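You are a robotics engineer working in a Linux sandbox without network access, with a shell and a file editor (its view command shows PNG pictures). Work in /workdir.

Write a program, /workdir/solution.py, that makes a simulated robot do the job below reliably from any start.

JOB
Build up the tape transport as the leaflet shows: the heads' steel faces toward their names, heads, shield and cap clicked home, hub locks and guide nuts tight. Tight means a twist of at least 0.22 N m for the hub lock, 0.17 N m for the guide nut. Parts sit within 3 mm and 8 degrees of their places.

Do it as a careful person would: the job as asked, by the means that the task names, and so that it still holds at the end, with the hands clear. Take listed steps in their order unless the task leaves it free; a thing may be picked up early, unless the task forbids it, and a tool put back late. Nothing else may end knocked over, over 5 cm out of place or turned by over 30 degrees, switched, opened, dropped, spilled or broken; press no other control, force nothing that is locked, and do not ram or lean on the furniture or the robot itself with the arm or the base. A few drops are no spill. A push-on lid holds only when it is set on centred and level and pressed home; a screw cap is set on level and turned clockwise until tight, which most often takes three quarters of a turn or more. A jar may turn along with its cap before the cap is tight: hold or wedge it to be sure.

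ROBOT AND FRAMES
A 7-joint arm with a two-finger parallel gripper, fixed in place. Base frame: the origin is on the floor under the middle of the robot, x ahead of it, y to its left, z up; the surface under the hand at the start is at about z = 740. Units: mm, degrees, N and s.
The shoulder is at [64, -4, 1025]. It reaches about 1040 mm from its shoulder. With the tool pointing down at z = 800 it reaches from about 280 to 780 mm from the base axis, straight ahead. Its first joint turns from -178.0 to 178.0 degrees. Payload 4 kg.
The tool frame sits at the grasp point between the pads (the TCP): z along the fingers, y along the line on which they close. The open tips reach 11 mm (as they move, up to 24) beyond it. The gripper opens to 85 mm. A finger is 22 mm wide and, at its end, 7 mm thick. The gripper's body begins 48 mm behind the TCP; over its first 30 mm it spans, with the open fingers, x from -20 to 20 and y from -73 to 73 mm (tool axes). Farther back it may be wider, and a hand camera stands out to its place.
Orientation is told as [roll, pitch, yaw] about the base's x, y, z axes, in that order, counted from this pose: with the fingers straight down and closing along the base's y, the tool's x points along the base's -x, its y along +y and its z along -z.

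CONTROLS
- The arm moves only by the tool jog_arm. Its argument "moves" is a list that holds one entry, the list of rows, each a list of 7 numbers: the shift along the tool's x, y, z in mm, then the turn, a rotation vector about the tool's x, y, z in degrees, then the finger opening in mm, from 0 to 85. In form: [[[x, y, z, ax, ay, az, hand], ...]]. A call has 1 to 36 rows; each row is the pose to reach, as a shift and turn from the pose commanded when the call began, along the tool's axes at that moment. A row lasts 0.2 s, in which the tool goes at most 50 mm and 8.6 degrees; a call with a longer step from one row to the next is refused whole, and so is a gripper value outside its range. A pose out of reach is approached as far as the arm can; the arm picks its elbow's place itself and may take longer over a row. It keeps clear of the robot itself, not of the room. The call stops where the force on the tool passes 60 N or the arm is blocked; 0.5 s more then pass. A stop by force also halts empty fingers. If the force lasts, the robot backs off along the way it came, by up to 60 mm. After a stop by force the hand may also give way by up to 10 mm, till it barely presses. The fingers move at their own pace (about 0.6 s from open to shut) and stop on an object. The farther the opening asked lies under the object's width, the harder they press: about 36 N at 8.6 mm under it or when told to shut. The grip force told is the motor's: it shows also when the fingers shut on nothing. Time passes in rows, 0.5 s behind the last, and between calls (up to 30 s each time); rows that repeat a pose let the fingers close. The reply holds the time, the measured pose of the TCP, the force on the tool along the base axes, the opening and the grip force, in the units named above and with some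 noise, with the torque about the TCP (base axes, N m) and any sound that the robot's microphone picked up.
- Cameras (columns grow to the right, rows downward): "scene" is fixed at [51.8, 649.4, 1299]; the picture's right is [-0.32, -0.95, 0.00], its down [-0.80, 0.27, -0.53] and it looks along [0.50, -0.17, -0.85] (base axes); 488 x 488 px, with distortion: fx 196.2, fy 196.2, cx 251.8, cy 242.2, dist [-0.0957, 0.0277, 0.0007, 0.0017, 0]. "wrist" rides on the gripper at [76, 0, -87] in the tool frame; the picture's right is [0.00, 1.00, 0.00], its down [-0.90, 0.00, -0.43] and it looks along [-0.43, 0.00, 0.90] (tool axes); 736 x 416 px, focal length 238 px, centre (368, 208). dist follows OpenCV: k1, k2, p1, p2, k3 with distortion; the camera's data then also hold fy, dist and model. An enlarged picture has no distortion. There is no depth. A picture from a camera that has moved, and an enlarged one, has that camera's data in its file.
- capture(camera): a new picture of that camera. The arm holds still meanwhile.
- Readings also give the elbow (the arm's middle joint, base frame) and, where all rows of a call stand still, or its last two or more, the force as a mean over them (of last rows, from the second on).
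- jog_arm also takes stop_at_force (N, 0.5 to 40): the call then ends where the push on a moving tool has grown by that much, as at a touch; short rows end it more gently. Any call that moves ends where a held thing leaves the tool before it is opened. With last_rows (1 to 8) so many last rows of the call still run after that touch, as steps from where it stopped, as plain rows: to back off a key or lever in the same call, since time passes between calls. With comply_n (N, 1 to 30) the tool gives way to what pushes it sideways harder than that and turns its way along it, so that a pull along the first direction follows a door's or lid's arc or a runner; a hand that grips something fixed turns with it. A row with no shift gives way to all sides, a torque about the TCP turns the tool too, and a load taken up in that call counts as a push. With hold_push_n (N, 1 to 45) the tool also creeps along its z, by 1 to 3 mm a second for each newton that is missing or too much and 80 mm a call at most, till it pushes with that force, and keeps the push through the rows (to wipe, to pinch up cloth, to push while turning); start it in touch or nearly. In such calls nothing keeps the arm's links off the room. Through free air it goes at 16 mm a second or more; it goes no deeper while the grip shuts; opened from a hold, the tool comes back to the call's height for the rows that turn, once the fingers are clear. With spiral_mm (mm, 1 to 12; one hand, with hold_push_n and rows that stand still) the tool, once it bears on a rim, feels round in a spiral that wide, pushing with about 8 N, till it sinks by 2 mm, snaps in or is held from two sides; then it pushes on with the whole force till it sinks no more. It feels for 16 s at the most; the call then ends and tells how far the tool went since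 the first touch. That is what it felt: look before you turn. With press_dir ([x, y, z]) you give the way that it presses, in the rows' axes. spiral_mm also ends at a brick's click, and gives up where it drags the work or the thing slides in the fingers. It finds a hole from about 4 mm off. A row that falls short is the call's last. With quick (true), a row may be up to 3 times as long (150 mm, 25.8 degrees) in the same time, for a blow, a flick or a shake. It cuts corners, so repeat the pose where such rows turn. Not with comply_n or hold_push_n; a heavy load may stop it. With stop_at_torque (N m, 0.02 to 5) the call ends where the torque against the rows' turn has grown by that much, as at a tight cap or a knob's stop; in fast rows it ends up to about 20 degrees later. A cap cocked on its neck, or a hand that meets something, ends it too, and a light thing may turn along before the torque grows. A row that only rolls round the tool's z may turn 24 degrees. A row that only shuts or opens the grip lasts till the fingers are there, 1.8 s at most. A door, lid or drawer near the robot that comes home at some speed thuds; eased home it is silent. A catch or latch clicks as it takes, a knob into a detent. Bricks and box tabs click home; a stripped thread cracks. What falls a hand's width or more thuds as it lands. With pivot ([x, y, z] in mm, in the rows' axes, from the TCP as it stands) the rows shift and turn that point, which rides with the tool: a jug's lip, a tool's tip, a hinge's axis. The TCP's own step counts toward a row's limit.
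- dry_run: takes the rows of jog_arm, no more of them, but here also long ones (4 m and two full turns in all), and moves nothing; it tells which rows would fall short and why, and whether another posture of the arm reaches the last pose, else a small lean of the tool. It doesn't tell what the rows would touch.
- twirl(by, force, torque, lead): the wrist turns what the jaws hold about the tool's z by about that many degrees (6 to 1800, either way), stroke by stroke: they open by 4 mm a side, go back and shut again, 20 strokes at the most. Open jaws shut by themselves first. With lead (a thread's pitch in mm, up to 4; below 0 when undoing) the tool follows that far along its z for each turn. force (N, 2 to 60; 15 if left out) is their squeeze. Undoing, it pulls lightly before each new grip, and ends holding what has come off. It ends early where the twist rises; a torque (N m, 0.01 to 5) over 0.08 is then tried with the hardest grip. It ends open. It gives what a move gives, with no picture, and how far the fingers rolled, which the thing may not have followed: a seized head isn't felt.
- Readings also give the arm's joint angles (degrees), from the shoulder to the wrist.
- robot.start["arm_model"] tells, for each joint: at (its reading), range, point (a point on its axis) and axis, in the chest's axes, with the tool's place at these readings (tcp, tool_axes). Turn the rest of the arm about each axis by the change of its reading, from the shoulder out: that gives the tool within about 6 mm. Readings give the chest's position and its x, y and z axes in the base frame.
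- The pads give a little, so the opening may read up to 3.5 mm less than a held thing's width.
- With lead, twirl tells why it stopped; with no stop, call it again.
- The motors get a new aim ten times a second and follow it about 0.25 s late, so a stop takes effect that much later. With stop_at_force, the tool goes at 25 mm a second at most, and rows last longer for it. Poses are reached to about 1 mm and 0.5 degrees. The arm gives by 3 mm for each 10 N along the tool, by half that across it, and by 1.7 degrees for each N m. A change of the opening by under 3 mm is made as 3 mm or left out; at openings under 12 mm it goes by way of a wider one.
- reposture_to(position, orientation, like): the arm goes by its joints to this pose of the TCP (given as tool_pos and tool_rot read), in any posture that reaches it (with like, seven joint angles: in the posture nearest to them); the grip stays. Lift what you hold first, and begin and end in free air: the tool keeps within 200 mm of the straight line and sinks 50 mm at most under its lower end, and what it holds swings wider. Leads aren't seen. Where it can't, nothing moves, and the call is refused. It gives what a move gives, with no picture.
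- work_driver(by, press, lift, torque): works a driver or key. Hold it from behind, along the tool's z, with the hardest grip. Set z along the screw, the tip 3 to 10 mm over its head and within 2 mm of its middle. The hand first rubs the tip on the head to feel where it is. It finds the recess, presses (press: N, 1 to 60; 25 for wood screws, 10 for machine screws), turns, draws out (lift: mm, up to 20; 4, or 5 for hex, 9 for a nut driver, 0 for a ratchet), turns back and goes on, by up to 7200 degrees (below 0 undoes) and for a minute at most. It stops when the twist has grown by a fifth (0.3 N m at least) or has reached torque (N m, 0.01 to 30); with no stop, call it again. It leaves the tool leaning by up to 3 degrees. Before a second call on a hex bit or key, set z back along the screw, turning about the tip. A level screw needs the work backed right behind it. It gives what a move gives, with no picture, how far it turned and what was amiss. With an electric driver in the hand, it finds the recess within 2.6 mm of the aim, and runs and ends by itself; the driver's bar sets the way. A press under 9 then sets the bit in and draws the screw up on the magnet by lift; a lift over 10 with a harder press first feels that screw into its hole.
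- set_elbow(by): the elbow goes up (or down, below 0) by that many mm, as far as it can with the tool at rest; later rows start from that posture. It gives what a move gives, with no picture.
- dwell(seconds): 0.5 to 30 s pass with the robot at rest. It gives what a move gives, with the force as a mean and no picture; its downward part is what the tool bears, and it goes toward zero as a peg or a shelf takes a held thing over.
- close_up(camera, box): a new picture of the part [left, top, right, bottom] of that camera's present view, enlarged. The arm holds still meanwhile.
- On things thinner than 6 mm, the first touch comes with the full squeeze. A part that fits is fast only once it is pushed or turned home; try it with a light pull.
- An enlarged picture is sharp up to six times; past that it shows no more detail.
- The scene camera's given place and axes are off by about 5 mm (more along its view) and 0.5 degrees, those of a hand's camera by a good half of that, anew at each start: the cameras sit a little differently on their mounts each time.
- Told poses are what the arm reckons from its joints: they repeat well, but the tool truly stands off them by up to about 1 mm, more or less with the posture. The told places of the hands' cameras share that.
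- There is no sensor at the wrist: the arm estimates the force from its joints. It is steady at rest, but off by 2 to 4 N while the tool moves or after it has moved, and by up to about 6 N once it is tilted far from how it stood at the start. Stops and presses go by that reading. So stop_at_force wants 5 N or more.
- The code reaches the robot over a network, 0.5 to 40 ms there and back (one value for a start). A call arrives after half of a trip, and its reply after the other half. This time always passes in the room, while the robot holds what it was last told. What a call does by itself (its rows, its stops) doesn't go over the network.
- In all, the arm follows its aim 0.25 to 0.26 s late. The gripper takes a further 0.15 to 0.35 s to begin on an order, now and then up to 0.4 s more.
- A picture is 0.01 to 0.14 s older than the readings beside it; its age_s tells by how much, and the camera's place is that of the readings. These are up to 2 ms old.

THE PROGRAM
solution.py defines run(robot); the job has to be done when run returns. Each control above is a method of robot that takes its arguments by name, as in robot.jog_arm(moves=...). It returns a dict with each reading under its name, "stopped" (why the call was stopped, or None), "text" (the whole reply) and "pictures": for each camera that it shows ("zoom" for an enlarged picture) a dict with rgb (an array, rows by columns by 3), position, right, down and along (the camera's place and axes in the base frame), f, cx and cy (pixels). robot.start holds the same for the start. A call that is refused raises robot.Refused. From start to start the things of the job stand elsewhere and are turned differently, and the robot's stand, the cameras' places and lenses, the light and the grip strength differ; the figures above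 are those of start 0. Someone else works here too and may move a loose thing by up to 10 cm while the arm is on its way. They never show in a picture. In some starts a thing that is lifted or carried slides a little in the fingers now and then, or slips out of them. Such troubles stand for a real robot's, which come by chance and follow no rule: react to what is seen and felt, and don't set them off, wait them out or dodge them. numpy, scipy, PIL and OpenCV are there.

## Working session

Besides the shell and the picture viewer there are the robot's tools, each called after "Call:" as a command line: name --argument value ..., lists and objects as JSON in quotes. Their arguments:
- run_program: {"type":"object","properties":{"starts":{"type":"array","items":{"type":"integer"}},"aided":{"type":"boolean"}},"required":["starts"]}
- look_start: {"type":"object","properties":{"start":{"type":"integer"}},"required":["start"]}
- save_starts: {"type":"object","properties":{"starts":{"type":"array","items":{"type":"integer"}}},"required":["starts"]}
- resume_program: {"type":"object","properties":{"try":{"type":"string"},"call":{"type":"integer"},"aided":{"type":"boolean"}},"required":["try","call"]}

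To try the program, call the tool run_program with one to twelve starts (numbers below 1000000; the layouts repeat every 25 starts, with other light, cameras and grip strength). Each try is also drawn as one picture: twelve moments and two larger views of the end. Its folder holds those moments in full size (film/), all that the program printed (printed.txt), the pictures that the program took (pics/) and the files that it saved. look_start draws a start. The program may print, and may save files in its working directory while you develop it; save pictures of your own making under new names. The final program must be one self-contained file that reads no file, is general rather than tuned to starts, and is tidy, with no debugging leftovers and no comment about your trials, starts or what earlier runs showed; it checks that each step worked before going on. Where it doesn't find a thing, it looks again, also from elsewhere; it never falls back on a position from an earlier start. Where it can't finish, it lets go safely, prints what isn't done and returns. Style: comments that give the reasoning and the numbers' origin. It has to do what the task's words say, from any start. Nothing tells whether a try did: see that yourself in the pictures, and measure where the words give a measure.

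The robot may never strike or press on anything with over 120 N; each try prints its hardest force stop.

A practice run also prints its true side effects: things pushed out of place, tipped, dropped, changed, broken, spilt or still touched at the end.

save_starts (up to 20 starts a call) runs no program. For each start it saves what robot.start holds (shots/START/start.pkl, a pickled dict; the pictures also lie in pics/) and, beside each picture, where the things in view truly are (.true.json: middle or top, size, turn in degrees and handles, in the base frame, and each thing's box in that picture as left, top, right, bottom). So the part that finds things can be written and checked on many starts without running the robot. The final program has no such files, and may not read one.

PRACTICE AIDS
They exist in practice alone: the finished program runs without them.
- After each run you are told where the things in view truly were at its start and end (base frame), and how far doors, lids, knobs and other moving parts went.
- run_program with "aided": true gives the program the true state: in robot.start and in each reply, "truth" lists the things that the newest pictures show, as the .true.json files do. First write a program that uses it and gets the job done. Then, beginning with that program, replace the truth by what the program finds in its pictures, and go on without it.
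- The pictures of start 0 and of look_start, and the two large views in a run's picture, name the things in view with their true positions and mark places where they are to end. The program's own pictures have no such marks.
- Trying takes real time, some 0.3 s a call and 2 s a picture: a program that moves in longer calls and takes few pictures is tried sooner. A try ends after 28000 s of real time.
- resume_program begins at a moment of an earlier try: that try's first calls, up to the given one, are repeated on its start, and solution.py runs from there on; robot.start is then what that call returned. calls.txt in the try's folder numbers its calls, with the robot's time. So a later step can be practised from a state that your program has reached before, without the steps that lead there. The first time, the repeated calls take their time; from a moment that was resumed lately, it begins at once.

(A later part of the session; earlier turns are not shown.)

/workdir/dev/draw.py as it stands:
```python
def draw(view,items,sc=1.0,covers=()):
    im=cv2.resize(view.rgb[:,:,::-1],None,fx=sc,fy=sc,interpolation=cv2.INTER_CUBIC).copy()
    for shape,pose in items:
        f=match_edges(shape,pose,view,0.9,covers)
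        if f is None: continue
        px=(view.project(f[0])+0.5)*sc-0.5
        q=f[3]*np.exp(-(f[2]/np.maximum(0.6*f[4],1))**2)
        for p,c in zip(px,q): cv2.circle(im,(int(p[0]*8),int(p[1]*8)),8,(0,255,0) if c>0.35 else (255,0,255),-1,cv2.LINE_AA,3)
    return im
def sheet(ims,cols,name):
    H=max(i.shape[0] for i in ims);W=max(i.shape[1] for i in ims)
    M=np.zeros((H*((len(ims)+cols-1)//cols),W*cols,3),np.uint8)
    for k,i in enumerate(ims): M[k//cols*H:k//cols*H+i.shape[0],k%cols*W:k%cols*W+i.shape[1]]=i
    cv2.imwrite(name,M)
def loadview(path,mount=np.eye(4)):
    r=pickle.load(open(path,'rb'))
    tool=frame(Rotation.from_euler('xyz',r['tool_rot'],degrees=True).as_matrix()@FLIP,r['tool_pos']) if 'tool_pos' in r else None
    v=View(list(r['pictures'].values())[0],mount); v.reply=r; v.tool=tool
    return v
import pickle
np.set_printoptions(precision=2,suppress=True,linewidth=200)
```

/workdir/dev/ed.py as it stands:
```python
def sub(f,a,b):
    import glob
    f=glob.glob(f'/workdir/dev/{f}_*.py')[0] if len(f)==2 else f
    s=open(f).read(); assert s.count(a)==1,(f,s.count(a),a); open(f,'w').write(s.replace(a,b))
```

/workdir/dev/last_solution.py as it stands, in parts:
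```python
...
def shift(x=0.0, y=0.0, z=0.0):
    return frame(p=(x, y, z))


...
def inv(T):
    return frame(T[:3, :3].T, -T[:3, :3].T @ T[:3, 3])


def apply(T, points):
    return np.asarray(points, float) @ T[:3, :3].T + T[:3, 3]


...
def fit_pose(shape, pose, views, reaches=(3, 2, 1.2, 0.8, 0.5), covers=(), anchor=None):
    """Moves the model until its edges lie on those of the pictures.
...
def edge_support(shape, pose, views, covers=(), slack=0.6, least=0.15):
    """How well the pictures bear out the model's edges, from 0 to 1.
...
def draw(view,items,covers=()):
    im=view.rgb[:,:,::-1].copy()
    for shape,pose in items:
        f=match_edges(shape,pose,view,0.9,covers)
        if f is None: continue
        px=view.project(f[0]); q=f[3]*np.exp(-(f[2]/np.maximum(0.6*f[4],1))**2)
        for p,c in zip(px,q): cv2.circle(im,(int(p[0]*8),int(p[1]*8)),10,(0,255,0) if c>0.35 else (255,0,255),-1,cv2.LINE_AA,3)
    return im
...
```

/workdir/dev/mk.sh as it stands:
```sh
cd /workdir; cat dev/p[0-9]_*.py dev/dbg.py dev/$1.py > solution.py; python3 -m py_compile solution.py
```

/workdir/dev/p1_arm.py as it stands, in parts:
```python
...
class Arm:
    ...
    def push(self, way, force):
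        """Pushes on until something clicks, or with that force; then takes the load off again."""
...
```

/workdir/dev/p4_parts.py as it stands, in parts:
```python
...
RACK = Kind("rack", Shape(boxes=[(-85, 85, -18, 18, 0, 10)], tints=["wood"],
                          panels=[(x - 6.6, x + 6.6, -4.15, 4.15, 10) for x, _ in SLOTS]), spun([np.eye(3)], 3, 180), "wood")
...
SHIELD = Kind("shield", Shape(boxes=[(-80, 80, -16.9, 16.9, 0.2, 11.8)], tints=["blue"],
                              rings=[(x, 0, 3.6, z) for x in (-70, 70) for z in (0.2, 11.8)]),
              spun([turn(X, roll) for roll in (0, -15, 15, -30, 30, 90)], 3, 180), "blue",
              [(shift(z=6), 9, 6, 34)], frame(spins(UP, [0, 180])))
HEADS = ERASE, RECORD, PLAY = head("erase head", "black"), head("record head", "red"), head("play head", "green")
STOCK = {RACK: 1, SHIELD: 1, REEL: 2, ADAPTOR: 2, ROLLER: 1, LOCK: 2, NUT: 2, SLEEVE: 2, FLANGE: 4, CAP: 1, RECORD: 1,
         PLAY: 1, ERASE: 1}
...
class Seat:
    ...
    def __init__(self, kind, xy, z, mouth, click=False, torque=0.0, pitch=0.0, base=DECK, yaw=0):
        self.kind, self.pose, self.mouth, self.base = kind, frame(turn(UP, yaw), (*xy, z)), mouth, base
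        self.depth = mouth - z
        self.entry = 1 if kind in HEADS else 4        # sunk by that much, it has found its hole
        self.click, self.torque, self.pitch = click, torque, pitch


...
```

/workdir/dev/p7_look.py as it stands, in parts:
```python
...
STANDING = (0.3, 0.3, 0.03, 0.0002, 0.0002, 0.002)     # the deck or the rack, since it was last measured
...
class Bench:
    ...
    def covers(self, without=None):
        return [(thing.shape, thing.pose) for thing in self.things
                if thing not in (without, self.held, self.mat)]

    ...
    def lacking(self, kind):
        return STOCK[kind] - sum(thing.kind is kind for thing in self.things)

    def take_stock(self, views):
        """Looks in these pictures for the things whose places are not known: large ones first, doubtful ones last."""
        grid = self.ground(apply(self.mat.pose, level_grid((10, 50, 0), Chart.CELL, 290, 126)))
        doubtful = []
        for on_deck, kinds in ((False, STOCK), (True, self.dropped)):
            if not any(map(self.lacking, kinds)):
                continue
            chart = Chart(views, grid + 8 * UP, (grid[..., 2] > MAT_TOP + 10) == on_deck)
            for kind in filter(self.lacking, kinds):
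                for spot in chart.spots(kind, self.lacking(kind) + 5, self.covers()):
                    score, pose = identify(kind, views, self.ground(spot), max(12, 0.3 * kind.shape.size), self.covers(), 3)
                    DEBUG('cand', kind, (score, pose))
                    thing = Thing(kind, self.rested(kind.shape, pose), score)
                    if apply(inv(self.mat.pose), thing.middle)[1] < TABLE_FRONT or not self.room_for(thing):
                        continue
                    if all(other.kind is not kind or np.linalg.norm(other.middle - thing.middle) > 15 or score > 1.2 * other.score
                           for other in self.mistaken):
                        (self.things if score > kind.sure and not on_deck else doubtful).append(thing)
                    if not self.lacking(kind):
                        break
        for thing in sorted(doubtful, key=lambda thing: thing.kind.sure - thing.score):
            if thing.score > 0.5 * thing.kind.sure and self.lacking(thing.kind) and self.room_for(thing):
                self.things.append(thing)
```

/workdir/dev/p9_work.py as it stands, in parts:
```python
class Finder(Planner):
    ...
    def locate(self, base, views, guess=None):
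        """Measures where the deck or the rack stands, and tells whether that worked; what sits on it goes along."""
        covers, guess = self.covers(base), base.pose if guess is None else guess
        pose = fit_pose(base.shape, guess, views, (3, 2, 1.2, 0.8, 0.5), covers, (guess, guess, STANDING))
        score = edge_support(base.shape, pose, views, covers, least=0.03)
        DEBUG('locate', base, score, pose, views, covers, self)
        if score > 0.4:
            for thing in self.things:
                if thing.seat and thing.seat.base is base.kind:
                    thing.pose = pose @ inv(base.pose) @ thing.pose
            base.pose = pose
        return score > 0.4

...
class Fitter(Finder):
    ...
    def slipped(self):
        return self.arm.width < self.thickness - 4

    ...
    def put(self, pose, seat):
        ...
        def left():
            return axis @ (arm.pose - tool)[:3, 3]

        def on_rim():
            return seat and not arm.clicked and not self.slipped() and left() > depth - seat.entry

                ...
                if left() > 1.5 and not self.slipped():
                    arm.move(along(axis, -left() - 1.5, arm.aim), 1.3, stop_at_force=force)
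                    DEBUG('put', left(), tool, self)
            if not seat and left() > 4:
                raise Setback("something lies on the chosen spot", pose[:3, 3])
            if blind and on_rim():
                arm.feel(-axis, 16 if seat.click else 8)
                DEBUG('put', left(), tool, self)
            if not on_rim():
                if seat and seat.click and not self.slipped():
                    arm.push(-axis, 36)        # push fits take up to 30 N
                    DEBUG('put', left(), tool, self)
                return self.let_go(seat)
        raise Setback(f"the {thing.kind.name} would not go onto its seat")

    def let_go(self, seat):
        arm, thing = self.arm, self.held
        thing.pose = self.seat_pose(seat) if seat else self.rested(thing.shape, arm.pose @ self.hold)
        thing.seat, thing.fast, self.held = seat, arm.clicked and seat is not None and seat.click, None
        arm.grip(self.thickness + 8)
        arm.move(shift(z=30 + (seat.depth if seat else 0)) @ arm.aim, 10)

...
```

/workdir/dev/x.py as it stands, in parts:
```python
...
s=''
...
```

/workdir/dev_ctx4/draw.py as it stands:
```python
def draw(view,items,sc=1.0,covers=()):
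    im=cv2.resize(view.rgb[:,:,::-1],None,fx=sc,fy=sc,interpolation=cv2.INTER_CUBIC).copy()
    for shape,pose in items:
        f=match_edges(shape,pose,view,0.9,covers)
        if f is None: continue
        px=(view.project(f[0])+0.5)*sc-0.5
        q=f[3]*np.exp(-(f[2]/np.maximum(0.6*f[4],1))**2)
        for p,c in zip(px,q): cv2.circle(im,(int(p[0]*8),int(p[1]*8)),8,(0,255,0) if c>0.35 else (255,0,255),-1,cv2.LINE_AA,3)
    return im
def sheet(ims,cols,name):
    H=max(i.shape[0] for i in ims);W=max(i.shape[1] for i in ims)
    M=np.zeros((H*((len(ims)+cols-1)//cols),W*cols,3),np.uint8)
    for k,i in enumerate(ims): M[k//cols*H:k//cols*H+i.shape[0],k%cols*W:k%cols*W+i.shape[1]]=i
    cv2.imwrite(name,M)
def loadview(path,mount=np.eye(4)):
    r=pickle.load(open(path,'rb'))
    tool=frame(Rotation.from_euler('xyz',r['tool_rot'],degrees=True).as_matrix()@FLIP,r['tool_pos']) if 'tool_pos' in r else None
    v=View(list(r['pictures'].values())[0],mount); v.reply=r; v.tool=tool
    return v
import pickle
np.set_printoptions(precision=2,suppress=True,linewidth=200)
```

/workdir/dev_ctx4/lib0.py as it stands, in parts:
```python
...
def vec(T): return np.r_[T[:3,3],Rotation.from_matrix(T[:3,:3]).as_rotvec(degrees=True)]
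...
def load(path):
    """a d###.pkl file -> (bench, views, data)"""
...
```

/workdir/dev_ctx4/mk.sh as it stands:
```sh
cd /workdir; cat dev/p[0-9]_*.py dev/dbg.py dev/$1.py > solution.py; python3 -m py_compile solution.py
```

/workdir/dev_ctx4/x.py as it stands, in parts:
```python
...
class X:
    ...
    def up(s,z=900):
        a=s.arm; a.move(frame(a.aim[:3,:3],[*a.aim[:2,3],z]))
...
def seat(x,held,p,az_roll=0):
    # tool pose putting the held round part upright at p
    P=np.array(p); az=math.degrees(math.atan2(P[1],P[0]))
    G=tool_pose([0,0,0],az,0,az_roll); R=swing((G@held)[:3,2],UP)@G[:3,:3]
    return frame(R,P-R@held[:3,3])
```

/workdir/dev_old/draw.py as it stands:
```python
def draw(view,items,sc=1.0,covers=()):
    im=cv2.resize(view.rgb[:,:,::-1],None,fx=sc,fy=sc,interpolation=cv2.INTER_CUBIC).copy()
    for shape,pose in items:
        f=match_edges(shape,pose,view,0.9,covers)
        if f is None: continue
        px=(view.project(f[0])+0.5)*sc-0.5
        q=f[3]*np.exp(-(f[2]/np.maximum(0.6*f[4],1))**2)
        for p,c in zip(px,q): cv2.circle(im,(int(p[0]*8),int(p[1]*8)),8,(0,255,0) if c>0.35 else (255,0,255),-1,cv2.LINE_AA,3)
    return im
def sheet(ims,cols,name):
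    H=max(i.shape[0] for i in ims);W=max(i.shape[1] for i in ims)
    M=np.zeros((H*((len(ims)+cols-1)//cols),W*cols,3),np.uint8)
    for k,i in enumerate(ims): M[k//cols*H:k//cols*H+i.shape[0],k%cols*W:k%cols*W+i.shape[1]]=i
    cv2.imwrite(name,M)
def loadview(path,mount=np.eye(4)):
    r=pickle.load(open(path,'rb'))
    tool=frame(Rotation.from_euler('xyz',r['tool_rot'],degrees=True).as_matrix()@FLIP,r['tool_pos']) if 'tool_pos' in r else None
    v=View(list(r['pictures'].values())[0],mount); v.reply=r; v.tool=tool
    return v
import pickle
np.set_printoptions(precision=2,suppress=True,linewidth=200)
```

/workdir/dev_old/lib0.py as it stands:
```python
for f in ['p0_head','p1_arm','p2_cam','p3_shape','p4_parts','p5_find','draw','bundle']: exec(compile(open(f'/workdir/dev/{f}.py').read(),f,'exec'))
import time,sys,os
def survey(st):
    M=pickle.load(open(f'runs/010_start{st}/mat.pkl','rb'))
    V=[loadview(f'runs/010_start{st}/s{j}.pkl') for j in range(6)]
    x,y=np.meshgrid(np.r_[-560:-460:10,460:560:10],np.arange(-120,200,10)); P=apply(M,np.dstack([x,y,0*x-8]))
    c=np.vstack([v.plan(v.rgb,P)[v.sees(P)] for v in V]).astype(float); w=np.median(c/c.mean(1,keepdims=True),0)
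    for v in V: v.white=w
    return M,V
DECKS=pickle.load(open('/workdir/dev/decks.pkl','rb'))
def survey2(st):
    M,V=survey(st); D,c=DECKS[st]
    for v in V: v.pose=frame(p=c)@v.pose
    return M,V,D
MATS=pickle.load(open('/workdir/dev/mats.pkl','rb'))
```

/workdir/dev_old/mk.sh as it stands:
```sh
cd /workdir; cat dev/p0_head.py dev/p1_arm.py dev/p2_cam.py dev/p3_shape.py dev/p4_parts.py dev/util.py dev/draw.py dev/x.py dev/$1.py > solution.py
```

Call:
run_program --starts '[8,9,10,11,12,13]'

```text
start 8: the program ran to its end; ended at 1152 s after 581 calls; force stops 0; side effects: none; picture: runs/043_start8/film.png
truly, at the start (base frame, mm): transport deck middle [495.0, 269.0, 794.0], turned -45.0 degrees; reel table middle [382.0, 516.0, 758.0], turned -45.0 degrees; hub adaptor middle [267.0, 652.0, 763.0], turned 124.0 degrees; guide flange middle [321.0, 400.0, 752.0], turned 97.0 degrees; guide flange middle [284.0, 489.0, 752.0], turned -45.0 degrees; guide sleeve middle [209.0, 594.0, 756.0], turned -22.0 degrees; reel table middle [742.0, 156.0, 758.0], turned -45.0 degrees; hub adaptor middle [819.0, -119.0, 755.0], turned -131.0 degrees; guide flange middle [740.0, -149.0, 744.0], turned -133.0 degrees; guide flange middle [969.0, 44.0, 744.0], turned -154.0 degrees; guide sleeve middle [906.0, 65.0, 756.0], turned -153.0 degrees; pinch roller middle [649.0, 23.0, 756.0], turned -139.0 degrees; hub lock middle [230.0, 548.0, 756.0], turned -45.0 degrees; guide nut middle [220.0, 475.0, 754.0], turned -45.0 degrees; hub lock middle [815.0, 84.0, 756.0], turned -158.0 degrees; guide nut middle [862.0, -42.0, 746.0], turned 52.0 degrees
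truly, at the end (base frame, mm): transport deck middle [495.0, 269.0, 794.0], turned -45.0 degrees; reel table middle [471.0, 386.0, 801.0], turned -60.0 degrees; hub adaptor middle [471.0, 386.0, 812.0], turned 95.0 degrees; guide flange middle [355.0, 338.0, 796.0], turned 22.0 degrees; guide flange middle [355.0, 339.0, 820.0], turned -60.0 degrees; reel table middle [612.0, 245.0, 801.0], turned -30.0 degrees; hub adaptor middle [612.0, 245.0, 812.0], turned -116.0 degrees; guide flange middle [565.0, 129.0, 796.0], turned -101.0 degrees; guide flange middle [565.0, 129.0, 820.0], turned -81.0 degrees; guide sleeve middle [564.0, 129.0, 808.0], turned -77.0 degrees; pinch roller middle [487.0, 144.0, 801.0], turned -124.0 degrees; hub lock middle [471.0, 386.0, 839.0], turned -74.0 degrees; guide nut middle [355.0, 338.0, 836.0], turned -74.0 degrees; hub lock middle [612.0, 245.0, 839.0], turned -128.0 degrees; guide nut middle [564.0, 129.0, 836.0], turned 22.0 degrees; head shield middle [467.0, 255.0, 828.0], turned -45.0 degrees
All parts are fitted.

start 9: the program ran to its end; ended at 1148 s after 580 calls; force stops 0; side effects: none; picture: runs/043_start9/film.png
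truly, at the start (base frame, mm): transport deck middle [423.0, 417.0, 794.0], turned 53.0 degrees; reel table middle [320.0, 684.0, 758.0], turned 106.0 degrees; hub adaptor middle [193.0, 776.0, 763.0], turned -45.0 degrees; guide flange middle [213.0, 593.0, 752.0], turned 139.0 degrees; guide flange middle [173.0, 626.0, 752.0], turned 120.0 degrees; guide sleeve middle [19.0, 727.0, 750.0], turned -136.0 degrees; reel table middle [636.0, 332.0, 758.0], turned -45.0 degrees; hub adaptor middle [844.0, 260.0, 755.0], turned 131.0 degrees; guide flange middle [611.0, 40.0, 751.0], turned -16.0 degrees; guide flange middle [708.0, 133.0, 750.0], turned -143.0 degrees; guide sleeve middle [611.0, 247.0, 756.0], turned -65.0 degrees; pinch roller middle [648.0, 203.0, 756.0], turned -168.0 degrees; hub lock middle [84.0, 725.0, 756.0], turned -23.0 degrees; guide nut middle [109.0, 639.0, 754.0], turned -15.0 degrees; hub lock middle [692.0, 276.0, 756.0], turned -28.0 degrees; guide nut middle [703.0, 54.0, 746.0], turned 122.0 degrees
truly, at the end (base frame, mm): transport deck middle [423.0, 417.0, 794.0], turned 53.0 degrees; reel table middle [311.0, 377.0, 801.0], turned 24.0 degrees; hub adaptor middle [311.0, 377.0, 812.0], turned -127.0 degrees; guide flange middle [552.0, 507.0, 796.0], turned 117.0 degrees; guide flange middle [551.0, 506.0, 820.0], turned 83.0 degrees; reel table middle [430.0, 537.0, 801.0], turned -22.0 degrees; hub adaptor middle [430.0, 537.0, 812.0], turned 139.0 degrees; guide flange middle [375.0, 269.0, 796.0], turned -12.0 degrees; guide flange middle [375.0, 269.0, 820.0], turned -124.0 degrees; guide sleeve middle [375.0, 269.0, 808.0], turned -57.0 degrees; pinch roller middle [548.0, 427.0, 801.0], turned -174.0 degrees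; hub lock middle [430.0, 537.0, 839.0], turned -58.0 degrees; guide nut middle [552.0, 506.0, 836.0], turned -68.0 degrees; hub lock middle [311.0, 377.0, 839.0], turned -6.0 degrees; guide nut middle [375.0, 269.0, 836.0], turned 160.0 degrees; head shield middle [441.0, 391.0, 828.0], turned 54.0 degrees
All parts are fitted.

start 10: the program ran to its end; ended at 1130 s after 578 calls; force stops 0; side effects: none; picture: runs/043_start10/film.png
truly, at the start (base frame, mm): transport deck middle [389.0, 375.0, 794.0], turned -45.0 degrees; reel table middle [276.0, 622.0, 758.0], turned -45.0 degrees; hub adaptor middle [193.0, 705.0, 763.0], turned -45.0 degrees; guide flange middle [183.0, 489.0, 752.0], turned 52.0 degrees; guide flange middle [218.0, 570.0, 752.0], turned -41.0 degrees; guide sleeve middle [25.0, 605.0, 756.0], turned -154.0 degrees; reel table middle [690.0, 315.0, 756.0], turned 54.0 degrees; hub adaptor middle [774.0, 215.0, 762.0], turned 14.0 degrees; guide flange middle [563.0, 180.0, 752.0], turned 155.0 degrees; guide flange middle [668.0, -20.0, 744.0], turned -144.0 degrees; guide sleeve middle [549.0, 114.0, 756.0], turned -24.0 degrees; pinch roller middle [821.0, 117.0, 748.0], turned 19.0 degrees; hub lock middle [93.0, 653.0, 756.0], turned -125.0 degrees; guide nut middle [141.0, 561.0, 754.0], turned 49.0 degrees; hub lock middle [629.0, 239.0, 756.0], turned 52.0 degrees; guide nut middle [625.0, 140.0, 754.0], turned -66.0 degrees
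truly, at the end (base frame, mm): transport deck middle [389.0, 375.0, 794.0], turned -45.0 degrees; reel table middle [365.0, 492.0, 801.0], turned -60.0 degrees; hub adaptor middle [365.0, 492.0, 812.0], turned -60.0 degrees; guide flange middle [249.0, 445.0, 796.0], turned 22.0 degrees; guide flange middle [249.0, 444.0, 820.0], turned -55.0 degrees; reel table middle [506.0, 351.0, 801.0], turned 68.0 degrees; hub adaptor middle [506.0, 351.0, 812.0], turned 76.0 degrees; guide flange middle [459.0, 235.0, 796.0], turned 169.0 degrees; guide flange middle [459.0, 235.0, 820.0], turned -114.0 degrees; guide sleeve middle [459.0, 235.0, 808.0], turned -8.0 degrees; pinch roller middle [381.0, 251.0, 801.0], turned 94.0 degrees; hub lock middle [365.0, 492.0, 839.0], turned -154.0 degrees; guide nut middle [249.0, 444.0, 836.0], turned 33.0 degrees; hub lock middle [507.0, 351.0, 839.0], turned 68.0 degrees; guide nut middle [459.0, 235.0, 836.0], turned -48.0 degrees; head shield middle [361.0, 361.0, 828.0], turned 135.0 degrees
All parts are fitted.

start 11: the program ran to its end; ended at 1155 s after 590 calls; force stops 0; side effects: none; picture: runs/043_start11/film.png
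truly, at the start (base frame, mm): transport deck middle [416.0, 344.0, 794.0], turned 44.0 degrees; reel table middle [310.0, 644.0, 758.0], turned -43.0 degrees; hub adaptor middle [193.0, 705.0, 763.0], turned -45.0 degrees; guide flange middle [221.0, 524.0, 752.0], turned 111.0 degrees; guide flange middle [161.0, 605.0, 752.0], turned 23.0 degrees; guide sleeve middle [23.0, 588.0, 756.0], turned 30.0 degrees; reel table middle [636.0, 262.0, 758.0], turned -45.0 degrees; hub adaptor middle [774.0, 113.0, 761.0], turned -139.0 degrees; guide flange middle [635.0, -55.0, 744.0], turned 123.0 degrees; guide flange middle [689.0, 179.0, 752.0], turned -9.0 degrees; guide sleeve middle [633.0, 120.0, 756.0], turned 10.0 degrees; pinch roller middle [590.0, 171.0, 756.0], turned 6.0 degrees; hub lock middle [121.0, 738.0, 754.0], turned -133.0 degrees; guide nut middle [103.0, 624.0, 754.0], turned -134.0 degrees; hub lock middle [730.0, 21.0, 748.0], turned 157.0 degrees; guide nut middle [674.0, -10.0, 746.0], turned -10.0 degrees
truly, at the end (base frame, mm): transport deck middle [417.0, 345.0, 794.0], turned 44.0 degrees; reel table middle [299.0, 323.0, 801.0], turned -59.0 degrees; hub adaptor middle [299.0, 323.0, 812.0], turned 14.0 degrees; guide flange middle [345.0, 206.0, 796.0], turned 66.0 degrees; guide flange middle [558.0, 412.0, 820.0], turned -8.0 degrees; reel table middle [442.0, 461.0, 801.0], turned -31.0 degrees; hub adaptor middle [443.0, 461.0, 812.0], turned -51.0 degrees; guide flange middle [346.0, 206.0, 820.0], turned 152.0 degrees; guide flange middle [558.0, 412.0, 796.0], turned 21.0 degrees; guide sleeve middle [346.0, 206.0, 808.0], turned 26.0 degrees; pinch roller middle [541.0, 334.0, 801.0], turned -9.0 degrees; hub lock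 middle [299.0, 322.0, 839.0], turned 106.0 degrees; guide nut middle [558.0, 412.0, 836.0], turned -175.0 degrees; hub lock middle [443.0, 462.0, 839.0], turned -160.0 degrees; guide nut middle [345.0, 206.0, 836.0], turned 21.0 degrees; head shield middle [430.0, 316.0, 828.0], turned -136.0 degrees
All parts are fitted.

start 12: the program ran to its end; ended at 1331 s after 706 calls; force stops 0; side effects: none; picture: runs/043_start12/film.png
truly, at the start (base frame, mm): transport deck middle [528.0, 83.0, 791.0], turned 178.0 degrees; reel table middle [585.0, 395.0, 758.0], turned -90.0 degrees; hub adaptor middle [590.0, 540.0, 763.0], turned -43.0 degrees; guide flange middle [464.0, 370.0, 752.0], turned 39.0 degrees; guide flange middle [365.0, 587.0, 750.0], turned -35.0 degrees; guide sleeve middle [458.0, 430.0, 756.0], turned 84.0 degrees; reel table middle [585.0, -115.0, 758.0], turned -90.0 degrees; hub adaptor middle [646.0, -302.0, 761.0], turned -129.0 degrees; guide flange middle [715.0, -87.0, 744.0], turned -149.0 degrees; guide flange middle [506.0, -352.0, 744.0], turned -53.0 degrees; guide sleeve middle [592.0, -207.0, 756.0], turned -160.0 degrees; pinch roller middle [425.0, -347.0, 748.0], turned -146.0 degrees; hub lock middle [501.0, 488.0, 756.0], turned -140.0 degrees; guide nut middle [421.0, 469.0, 754.0], turned -162.0 degrees; hub lock middle [435.0, -193.0, 756.0], turned 17.0 degrees; guide nut middle [543.0, -200.0, 754.0], turned 98.0 degrees
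truly, at the end (base frame, mm): transport deck middle [529.0, 83.0, 791.0], turned 178.0 degrees; reel table middle [428.0, 20.0, 800.0], turned -122.0 degrees; hub adaptor middle [428.0, 20.0, 811.0], turned -15.0 degrees; guide flange middle [383.0, 137.0, 796.0], turned 7.0 degrees; guide flange middle [383.0, 138.0, 820.0], turned -180.0 degrees; reel table middle [627.0, 14.0, 795.0], turned -77.0 degrees; hub adaptor middle [628.0, 14.0, 806.0], turned -85.0 degrees; guide flange middle [678.0, 129.0, 789.0], turned -106.0 degrees; guide flange middle [679.0, 128.0, 813.0], turned 5.0 degrees; guide sleeve middle [678.0, 128.0, 801.0], turned -132.0 degrees; pinch roller middle [450.0, 179.0, 799.0], turned -43.0 degrees; hub lock middle [428.0, 20.0, 838.0], turned 175.0 degrees; guide nut middle [383.0, 137.0, 836.0], turned 165.0 degrees; hub lock middle [628.0, 14.0, 833.0], turned 45.0 degrees; guide nut middle [679.0, 129.0, 830.0], turned 124.0 degrees; black erase head middle [583.0, 112.0, 799.0], turned 178.0 degrees
Setback: the play head has moved
All parts are fitted.

start 13: the program ran to its end; ended at 1127 s after 585 calls; force stops 0; side effects: none; picture: runs/043_start13/film.png
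truly, at the start (base frame, mm): transport deck middle [520.0, 366.0, 794.0], turned -42.0 degrees; reel table middle [382.0, 587.0, 758.0], turned -45.0 degrees; hub adaptor middle [308.0, 688.0, 763.0], turned -102.0 degrees; guide flange middle [307.0, 467.0, 752.0], turned -150.0 degrees; guide flange middle [272.0, 579.0, 752.0], turned -71.0 degrees; guide sleeve middle [133.0, 598.0, 756.0], turned 152.0 degrees; reel table middle [794.0, 265.0, 758.0], turned 43.0 degrees; hub adaptor middle [825.0, 144.0, 763.0], turned -45.0 degrees; guide flange middle [657.0, 127.0, 752.0], turned -174.0 degrees; guide flange middle [914.0, 63.0, 744.0], turned 56.0 degrees; guide sleeve middle [891.0, 178.0, 752.0], turned 137.0 degrees; pinch roller middle [761.0, -24.0, 755.0], turned -178.0 degrees; hub lock middle [113.0, 553.0, 756.0], turned -58.0 degrees; guide nut middle [199.0, 647.0, 754.0], turned -165.0 degrees; hub lock middle [736.0, 177.0, 756.0], turned -15.0 degrees; guide nut middle [822.0, -40.0, 746.0], turned -16.0 degrees
truly, at the end (base frame, mm): transport deck middle [521.0, 366.0, 794.0], turned -42.0 degrees; reel table middle [491.0, 482.0, 801.0], turned -57.0 degrees; hub adaptor middle [491.0, 482.0, 812.0], turned -125.0 degrees; guide flange middle [377.0, 429.0, 796.0], turned 153.0 degrees; guide flange middle [378.0, 429.0, 820.0], turned -97.0 degrees; guide sleeve middle [378.0, 429.0, 808.0], turned 119.0 degrees; reel table middle [639.0, 348.0, 801.0], turned 76.0 degrees; hub adaptor middle [639.0, 348.0, 812.0], turned -27.0 degrees; guide flange middle [597.0, 230.0, 796.0], turned -171.0 degrees; guide flange middle [598.0, 230.0, 820.0], turned 132.0 degrees; pinch roller middle [519.0, 242.0, 801.0], turned -70.0 degrees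; hub lock middle [491.0, 482.0, 839.0], turned -98.0 degrees; guide nut middle [377.0, 428.0, 836.0], turned 166.0 degrees; hub lock middle [639.0, 349.0, 839.0], turned 1.0 degrees; guide nut middle [597.0, 230.0, 836.0], turned 32.0 degrees; black erase head middle [462.0, 378.0, 804.0], turned -42.0 degrees
Setback: the erase head has moved
All parts are fitted.
```

```bash
cd /workdir; python3 dev/s.py 6 | grep -v "search; lacking" | grep -v "^[0-9]* [a-z]* i0.[6-9][0-9]*\( L[0-9/]*\)\? h.[6-9][0-9]\(([-0-9.,]*)\)\?\( p[-0-9.*]*\)* v.[6-9][0-9]\(([-0-9.,]*)\)\? ok$" | cut -c1-200 | head -170
```

```text
043_start10 grip 39.3 ['t=1128'] ['11:13:00']
deck [389.22, 374.43, 788.28, -0.01, -0.11, -45.01] mount [-0.31, -1.03, -3.28, -0.3, 0.15, -0.09] 0.67 ok
032 erahea i0.63/0.53 up0.00
033 erahea i0.66/0.45 up0.00 L15/15 >mat h.73(-0.1,2.0) p0.5
036 erahea i0.59/0.54 up0.00
037 erahea i0.64/0.45 up0.01 L52/38 l.43/.73 h.86 p5.8 p3.7* p0.4 v.70 ok
042 rechea i0.60/0.44 MV6 up0.00 L7/8 >mat h.81(-0.7,1.9) p1.1
045 rechea i0.63/0.47 up0.00 L60/30 h.86 p5.6 p3.4* p-0.2 v.76 ok
050 plahea i0.65/0.50 up0.00 L15/15 >mat h.75 p0.2
053 plahea i0.65/0.46 up0.00 L52/37 h.84 p5.4 p4.2.* p-0.0 v.75 ok
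043_start11 grip 28.8 ['t=1153'] ['11:12:52']
deck [416.24, 344.28, 788.27, -0.08, 0.17, 44.08] mount [2.21, -2.2, -0.05, 0.08, 0.02, 0.08] 0.7 ok
012 hubada i0.68 L8/8 l.54/.65 h.87 p-0.2 v.78 ok
022 hubloc i0.79 up0.90 L8/30 h.88 p3.6 p3.6 v.83(0.0,0.2,3.0) ok
032 erahea i0.62/0.39 up0.00 >mat h.84(-0.0,1.9) p0.9
035 erahea i0.60/0.55 up0.00
036 erahea i0.67/0.50 up0.00 L60/30 l.53/.82 h.81 p6.0 p5.9.* p-0.3 v.78 ok
041 rechea i0.59/0.44 up-0.37 L22/15 >mat h.77 p1.3
044 rechea i0.74/0.51 up-0.00 L60/30 h.79 p5.7 p4.2* p0.4 v.82 ok
049 plahea i0.65/0.51 up0.00 >mat h.89(-0.1,1.6) p0.6
052 plahea i0.61/0.54 up0.00
053 plahea i0.64/0.46 up-0.00 L60/30
    untangle [48.1, 63.9, 5.3, 27.7, 3.1, 117.7, -7.8] [ 47.09 64.08 0. 27.55 7.13 117.77 -9.49]
   h.80 p5.5 p3.9* p0.3 v.80 ok
083 guifla i0.71/0.39 h.87(-0.2,-2.2) p0.1 v.80 ok
043_start12 grip 26.3 ['t=1329'] ['11:14:56']
deck [527.68, 82.36, 784.28, 2.25, 0.24, 178.21] mount [0.76, -0.98, 2.48, -0.27, -0.06, 0.26] 0.66 ok
012 hubada i0.53 L2/6 l.42/.60 h.84 p-0.5 v.79 ok
017 hubada i0.67 L15/15 l.43/.65 h.84 p-0.1 v.76 ok
032 erahea i0.63/0.42 up-0.00 >mat h.74 p0.1
035 erahea i0.54/0.36 up-0.00 L60/30 >rack l.47/.72 h.85 p6.2 p6.1 h.86 p6.4 p5.3 v.78(1.6,-0.0,6.5) L0/1 h.82 p6.0 p5.9.* p-0.7 v.81(-1.4,0.3,-0.1) ok
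046 rechea i0.67/0.49 MV5 up-0.00 L7/7 >mat h.88(-0.4,2.1) p-0.6
049 rechea i0.65/0.48 up0.00 L60/30 >rack h.86 p6.1 p5.8 v.78(1.1,0.6,6.9) L0/1 h.84 p6.0 p6.0.* p-0.1 v.76 ok
058 plahea i0.59/0.46 MV6 up-0.00 >mat h.77(0.1,2.5) p1.1
061 plahea i0.66/0.52 up-0.00 L53/37 >rack l.21/.22
   SETBACK the play head has moved t=668 call=342 F=[1.4 0.2 0.8] w=38.8 [568.4 336.5 813.3]
063 plahea i0.65/0.51 MV11 up-0.00 >mat h.74(-0.8,2.0) p0.7
066 plahea i0.62/0.51 up-0.00
067 plahea i0.61/0.44 up0.00 L45/45 >rack h.83 loc0.46(1.9,-0.1) p6.3 p6.2 h.84 loc0.40(0.5,0.1) loc0.35(2.0,-0.3) loc0.73(15.2,-0.4) h.80 loc0.58(0.9,0.0) p-0.6 v.70(-1.1,0.8,-0.3) L0/1 h.74 p6.4 p4.
082 shi i0.60/0.33 MV15 L8/9 h.91 p0.7.* p-1.7 v.89 ok
087 guifla i0.78 L0/1 h.88 loc0.49(0.6,-0.0) p0.9 v.81 ok
107 guifla i0.62 L0/1 h.91 loc0.49(0.6,0.0) p1.0 v.80 ok
112 guifla i0.62 MV6 up0.96 L0/14 h.84 p0.6 v.85 ok
117 guinut i0.73 L0/1 h.86 loc0.49(0.3,0.0) p6.7 p6.7 v.74(0.2,-0.0,6.5) ok
122 guinut i0.68 MV5 L0/1 h.88 p6.4 p6.4 v.78(0.5,0.1,6.2) ok
043_start13 grip 27.0 ['t=1125'] ['11:12:37']
deck [520.18, 365.91, 788.29, -0.19, 0.02, -41.99] mount [-0.8, 0.9, -0.54, 0.09, 0.08, 0.11] 0.7 ok
017 hubada i0.72 L15/15 l.54/.77 h.90 p0.2 v.82 ok
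032 erahea i0.54/0.34 MV6 up0.00 >mat h.80(-0.1,2.1) p0.1
035 erahea i0.71/0.54 up-0.00 L60/30 l.29/.52
   SETBACK the erase head has moved t=408 call=202 F=[ 0.9 -1.7 1.9] w=39.1 [330.2 551.1 811.3]
037 erahea i0.54/0.42 up-0.00 >mat h.83(-0.2,1.6) p0.4
040 erahea i0.67/0.48 up0.00 L60/30 l.53/.78 h.84 p6.2 p4.1* p0.1 v.79 ok
045 rechea i0.77/0.40 up0.57 L25/30 h.83(0.2,2.3) p6.3 p4.8.* p0.5 v.85 ok
050 plahea i0.62/0.46 up-0.00 >mat h.72(0.5,-5.1) p1.7 p1.5
053 plahea i0.58/0.42 up0.00 L52/37 h.87 p6.0 p3.7* p-0.3 v.79 ok
068 guifla i0.78 h.87 loc0.65(0.1,0.3) p0.1 v.84 ok
078 guisle i0.91 up0.90 L26/45 h.93 p-0.9 v.84 ok
088 guifla i0.75 L30/30 h1.01 p-0.2 v.86 ok
093 guinut i0.69/0.38 h.84 p6.3 p6.3 v.84(-0.2,0.1,6.8) ok
098 guinut i0.69/0.36 L15/15 h.85 p6.0 p6.0 v.80(-0.1,0.0,5.5) ok
103 pinrol i0.78 up0.91 L4/22 h.92 p-0.0 v.86 ok
/043_start8 grip 35.1 ['t=1150'] ['11:12:36']
deck [494.38, 268.91, 788.27, -0.08, 0.07, -44.96] mount [-0.1, 0.92, 0.78, 0.17, 0.32, 0.09] 0.65 ok
012 hubada i0.75 l.53/.65 h.81 p0.1 v.79 ok
   gone(plahea)
038 erahea i0.64/0.45 MV6 up0.00 L67/23 h.82 p5.4 p3.9* p0.2 v.80 ok
043 rechea i0.67/0.43 up0.00 L7/8 >mat h.73(-0.1,1.8) p0.4
046 rechea i0.66/0.49 up-0.00 L68/22 h.78 p6.2 p4.9.* p0.5 v.84 ok
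051 plahea i0.62/0.43 up-0.00 L45/45 h.83 p4.5 p2.5* p-1.2 v.80 ok
056 shi i0.75 MV16 h.80 p0.0.* p-0.9 v.84 ok
086 guifla i0.67/0.34 L38/37 h.97(0.7,-1.5) p0.4 v.85 ok
/043_start9 grip 26.8 ['t=1146'] ['11:13:15']
deck [423.51, 417.46, 788.3, 0.07, -0.01, 53.28] mount [-0.79, -1.43, -0.65, 0.16, -0.09, -0.2] 0.69 ok
017 hubada i0.56 L23/23 h.85 p-0.4 v.81 ok
032 erahea i0.59/0.44 up-0.00 >mat h.79(-0.0,1.6) p0.4
035 erahea i0.48/0.43 up0.00
036 erahea i0.53/0.42 up0.01 L60/30 l.29/.72 h.82 p6.0 p5.9.* p0.4 v.75(0.9,0.1,1.4) ok
041 rechea i0.62/0.37 up0.00 L38/53 >rack J h.74(-0.5,-1.9) loc0.75(0.9,-0.1) p-0.7 v.74 h.88(0.4,3.3) p5.6 p4.1* p0.1 v.75(0.7,0.2,1.4) ok
050 plahea i0.60/0.46 MV6 up0.00 L45/45 >rack h.86 p-0.0 v.75 h.76 p5.9 p5.4* p-0.1 v.74 ok
064 guifla i0.69 up0.91 L18/7 h.71(-1.0,-2.4) p-0.1 v.80 ok
079 guisle i0.71 up-0.00 L53/38 h.83 p-1.7 v.74 ok
084 guifla i0.71/0.36 up0.95 L12/7 h.74(-1.6,-3.7) p-0.3 v.80 ok
```

```bash
cd /workdir; R=runs/043_start12; grep -A22 "d067_" $R/log.txt | grep -v "JOINTS\|close\|down" | cut -c1-170; cat > /tmp/a.py <<'E'
exec(open('/workdir/dev/lib0.py').read())
ims=[]
fs=[f for f in sorted(glob.glob('/workdir/runs/043_start12/d0[3-7]*_locate.pkl'))]
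for f in fs:
    b,V,D=load(f); rack=[t for t in b.things if t.kind is RACK][0]
    if np.linalg.norm(D['pose'][:3,3]-rack.pose[:3,3])<40:
        print(f[-15:],vec(D['pose']),apply(inv(b.mat.pose),D['pose'][:3,3])); ims.append(draw(V[-1],[(RACK.shape,D['pose'])],1,b.covers(rack)))
ims=ims[:1]+ims[3:4]+ims[-4:]
cv2.imwrite('/workdir/view/a.jpg',np.vstack([np.hstack(ims[i:i+2]) for i in (0,2,4)]))
E
python3 /tmp/a.py
```

```text
play head inspect 4 0.61 rival 0.44 (was 0.65) [552.73 380.38 757.92] moved [0.43 0.13 0.02] up [ 1. -0.  0.] d067_inspect t=719 call=369 F=[0.9 0.5 0.8] w=85.2 
  plan c=10.2 lean 45/45 t=24 open=39 to rack hold [  7.78  -1.    30.95 166.3   -0.   -68.88]
  last 0.67/0.63 [ 0.03  0.19 -0.  ] d068_last
  grip 24 t=743 call=376 F=[ 0.3  1.3 -0.7] w=23.6  28.4
  hold 0.83 [0.77 0.23 0.01] [-0.   -0.48  0.03] d069_hold t=752 call=379 F=[-0.2  0.1 -0.1] w=23.6 
  locate 0.46 [ 1.85  0.54 -0.01 -0.    0.   -0.06] d070_locate
  put left 6.3 [0.21 0.16 6.34] t=755 call=382 F=[-1.2  0.6  1. ] w=23.6 stopped in row 9: the force on the tool changed by as much as was asked; th 
  put left 6.2 [0.31 0.06 6.24] t=757 call=383 F=[-0.7 -0.3  1.5] w=23.6 stopped in row 7: the force on the tool changed by as much as was asked; th 
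  hold 0.84 [-0.    0.04  0.  ] [ 0.   -0.04 -0.01] d071_hold t=759 call=385 F=[-1.5  0.  -1.4] w=23.6 
  locate 0.40 [-0.46  0.15 -0.04  0.   -0.    0.06] d072_locate
  locate 0.35 [-1.96 -0.57 -0.03  0.    0.   -0.31] d073_locate
  locate 0.73 [-15.21  -0.43   0.04   0.18   0.12  -0.39] d074_locate
  hold 0.80 [ 0.02 -0.01  0.  ] [-0.   -0.12  0.  ] d075_hold t=782 call=395 F=[0.1 0.5 0.3] w=23.6 
  locate 0.58 [-0.95  0.48 -0.07 -0.   -0.01  0.02] d076_locate
  put left -0.6 [ 0.14 -0.35 -0.56] t=790 call=401 F=[-1.9 -0.3  1.8] w=23.6  
  verify 0.70 [-1.11  0.79 -0.27 -0.3  -0.59 -1.11] [0.7  0.69 0.43 0.25] d077_verify
  plan c=0.3 lean 0/1 t=24 open=39 to deck hold [  0.     1.    25.42   0.   180.     0.  ]
  last 0.62/0.63 [ 1.31  0.17 -0.  ] d078_last
d038_locate.pkl [375.37 453.09 748.18   0.    -0.    89.91] [-313.78 -110.15    0.17]
d040_locate.pkl [375.7  453.18 748.14   0.01  -0.01  90.  ] [-313.87 -109.83    0.13]
d052_locate.pkl [375.38 453.36 748.11   0.01  -0.01  90.24] [-314.05 -110.15    0.1 ]
d070_locate.pkl [374.83 455.21 748.1    0.    -0.01  90.18] [-315.9  -110.69    0.09]
d072_locate.pkl [374.69 454.75 748.06   0.01  -0.01  90.25] [-315.43 -110.84    0.05]
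d073_locate.pkl [375.41 453.25 748.07   0.    -0.    89.87] [-313.94 -110.11    0.06]
d074_locate.pkl [375.31 440.   748.14   0.05   0.23  89.8 ] [-300.69 -110.18    0.13]
d076_locate.pkl [374.83 439.05 748.08   0.06   0.22  89.82] [-299.74 -110.66    0.07]
```

View /workdir/view/a.jpg

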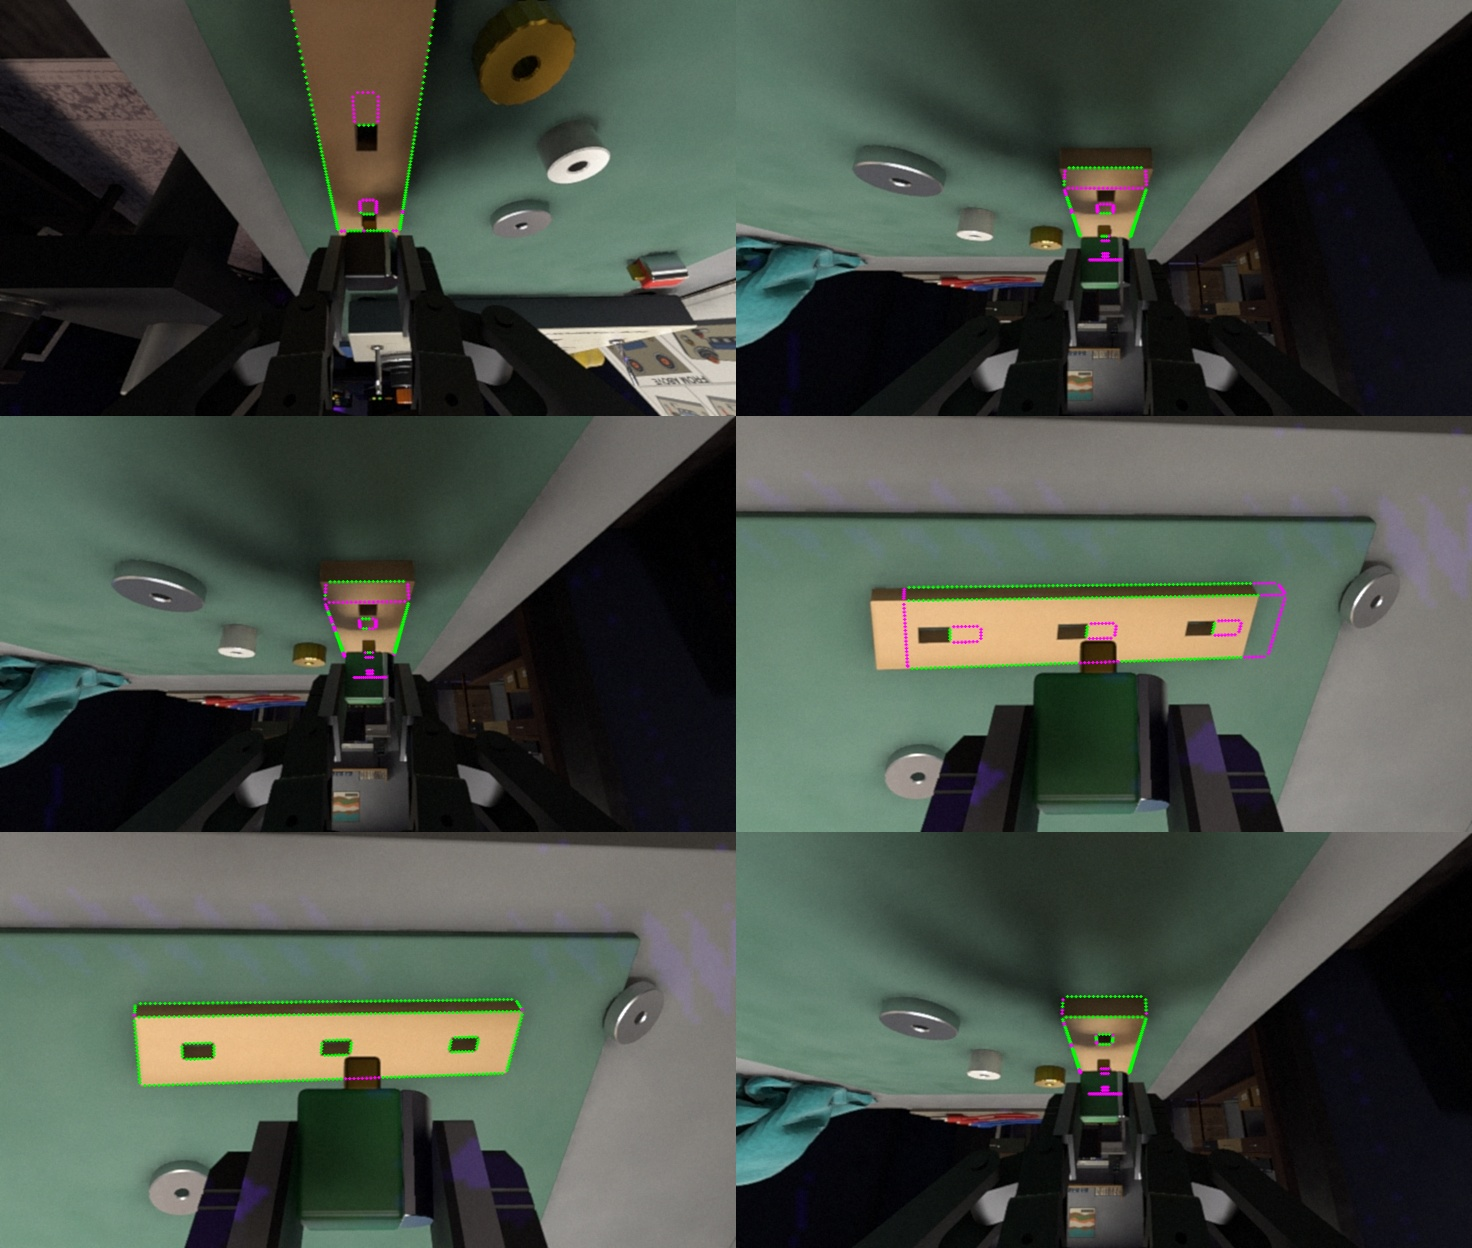

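```bash
cd /workdir; python3 - <<'E'
exec(open('dev/ed.py').read())
sub('p4','''self.entry = 1 if kind in HEADS else 4 ''','''self.entry = 0.9 if click and kind in HEADS else 4 ''')
sub('p9','''            if not on_rim():
                if seat and seat.click and not self.slipped():
                    arm.push(-axis, 36)        # push fits take up to 30 N
                    DEBUG('put', left(), tool, self)
                return self.let_go(seat)
''','''            if seat and seat.click and not self.slipped() and (blind or not on_rim()):
                arm.push(-axis, 36)        # push fits take up to 30 N
                DEBUG('put', left(), tool, self)
            if not on_rim():
                return self.let_go(seat)
''')
sub('p7','''max(12, 0.3 * kind.shape.size)''','''max(12, 0.5 * kind.shape.size)''')
sub('p9','''        pose = fit_pose(base.shape, guess, views, (3, 2, 1.2, 0.8, 0.5), covers, (guess, guess, STANDING))
        score = edge_support(base.shape, pose, views, covers, least=0.03)
''','''        slides = (0,) if base is self.deck else range(-18, 19, 6)       # the rack's long edges fit anywhere along it
        poses = [fit_pose(base.shape, T, views, (3, 2, 1.2, 0.8, 0.5), covers, (T, T, STANDING))
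                 for T in (guess @ shift(x) for x in slides)]
        score, pose = max(((edge_support(base.shape, T, views, covers, least=0.03), T) for T in poses), key=lambda found: found[0])
''')
E
cat > /tmp/a.py <<'E'
exec(open('/workdir/dev/lib0.py').read())
def DEBUG(tag,*a):
    if tag=='locate': print('  ',round(a[1],2),vec(inv(a[0].pose)@a[2]))
    if tag=='cand' and a[0] in (RACK,SHIELD):
        k,(s,p)=a; print(k.name,f'{s:.2f}',apply(inv(b.mat.pose),apply(p,k.shape.middle)),p[2,:3])
for f in sorted(glob.glob('/workdir/runs/04[23]_start*/d*_locate.pkl')):
    D=pickle.load(open(f,'rb'))
    if D['pose'][2,3]<770:
        b,V,D=load(f); rack=[t for t in b.things if t.kind is RACK][0]
        for v in V: v.covers.append((b.held.shape,v.covers[0][1]@b.hold))
        print(f[14:-11],end=''); b.locate(rack,V)
for n in ('043_start12','043_start8','042_start7'):
    b,V,D=load(f'/workdir/runs/{n}/d001_survey.pkl'); t0=time.time(); b.take_stock(V); print(n,round(time.time()-t0),{k.name:b.lacking(k) for k in STOCK if b.lacking(k)})
E
python3 /tmp/a.py;  sh dev/mk.sh e10
```

```text
042_start5/d042   0.66 [ 0.13  0.15 -0.07  0.    0.    0.14]
042_start5/d054   0.76 [ 1.28 -0.31 -0.05  0.    0.   -0.19]
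042_start5/d064   0.85 [-1.03  0.37 -0.02 -0.   -0.   -0.04]
043_start12/d038   0.81 [-12.38  -0.08  -0.02  -0.    -0.     0.06]
043_start12/d040   0.76 [-12.9   -0.34  -0.03  -0.    -0.     0.09]
043_start12/d052   0.81 [-12.51   0.27  -0.03  -0.    -0.     0.25]
043_start12/d070   0.65 [-13.58   0.69  -0.1   -0.    -0.01  -0.09]
043_start12/d072   0.59 [-17.36   0.41  -0.04   0.    -0.     0.11]
043_start12/d073   0.75 [-15.32  -0.49  -0.02   0.     0.    -0.32]
043_start12/d074   0.75 [-15.32  -0.49  -0.02   0.     0.    -0.32]
043_start12/d076   0.58 [-0.95  0.48 -0.07 -0.   -0.01  0.02]
043_start9/d044   0.75 [-0.76 -0.93 -0.01  0.    0.   -0.08]
043_start9/d053   0.75 [ 0.41  0.36 -0.05  0.    0.   -0.15]
rack 0.86 [-299.97 -110.22    5.04] [0.01 0.03 1.  ]
shield 0.70 [ 314.07 -155.38    7.16] [-0.01 -0.05  1.  ]
043_start12 22 {}
rack 0.83 [-300.47 -110.03    5.57] [0.01 0.05 1.  ]
shield 0.75 [ 294.49 -115.83    2.14] [0.06 0.07 1.  ]
043_start8 15 {'erase head': 1}
rack 0.82 [-299.99 -110.45    3.45] [-0.03  0.06  1.  ]
shield 0.73 [ 282.93 -162.71    6.7 ] [-0.05 -0.23  0.97]
042_start7 20 {}
```

```bash
cd /workdir; sh dev/mk.sh e9
cat > dev/q.sh <<'E'
python3 /workdir/dev/s.py $1 | grep -v "search; lacking\|^deck" | grep -v "^[0-9]* [a-z]* i0.[5-9][0-9]\(/0.[0-9]*\)\?\( MV[0-9]*\)\?\( up[-0-9.]*\)\?\(\( L[0-9/]*\)\?\( >[a-z]*\)\?\( l.[4-9][0-9]/.[5-9][0-9]\)\? h[.1][.6-9][0-9]*\(([-0-9.,]*)\)\?\( loc0.[5-9][0-9]([01].[0-9],-\?0.[0-9])\)\?\( p[-0-9.*]*\)*\( v.[6-9][0-9]\(([-0-9.,]*)\)\?\)\?\(\( s[0-9]*\)*T v.[6-9][0-9]\)\?\)*\( ok\)\?$" | cut -c1-${2:-200}
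E
sh dev/q.sh 041
```

```text
/041_start4 grip 34.7 ['t=1924'] ['10:25:05']
012 hubada i0.64 L8/7 l.49/.56
   SETBACK the hand was stopped on its way t=203 call=89 F=[ 0.1 -0.1 -1.3] w=40.7 stopped in row 5: the held thing left the tool; the commanded pose is now t [312.5 658. 890.6]
025 hubloc i0.74 up0.88 L13/15 h.66 loc0.45(1.2,-0.1) p11.5 p3.5 v.75(0.0,-0.3,3.4) s900 s192T v.80 ok
040 erahea i0.57/0.40 MV9 up-0.00 L30/60 h.78(-0.4,-1.6) loc0.57(1.5,0.1) p3.9 p3.5.. p-2.1 v.58(0.3,0.5,2.3)... PUSHED-0.8T ok
046 rechea i0.48/0.42 up-0.00
047 rechea i0.49/0.40 up0.00
048 rechea i0.52/0.40 up0.00 L7/8 >mat h.59(2.0,1.4) p1.7 p1.7
075 guifla i0.75 up0.94 L12/8
   SETBACK the hand was stopped on its way t=1112 call=434 F=[-1.9 1.1 -0.5] w=23.2 stopped in row 9: the held thing left the tool; the commanded pose is now t [564.2 185.5 901.8] heard: thud
110 guinut i0.02 MV26 up0.04
   SETBACK the guide nut is not where it was t=1583 call=595 F=[ 2.2 1.7 -0.7] w=85.1 [747.2 75. 837.9]
```

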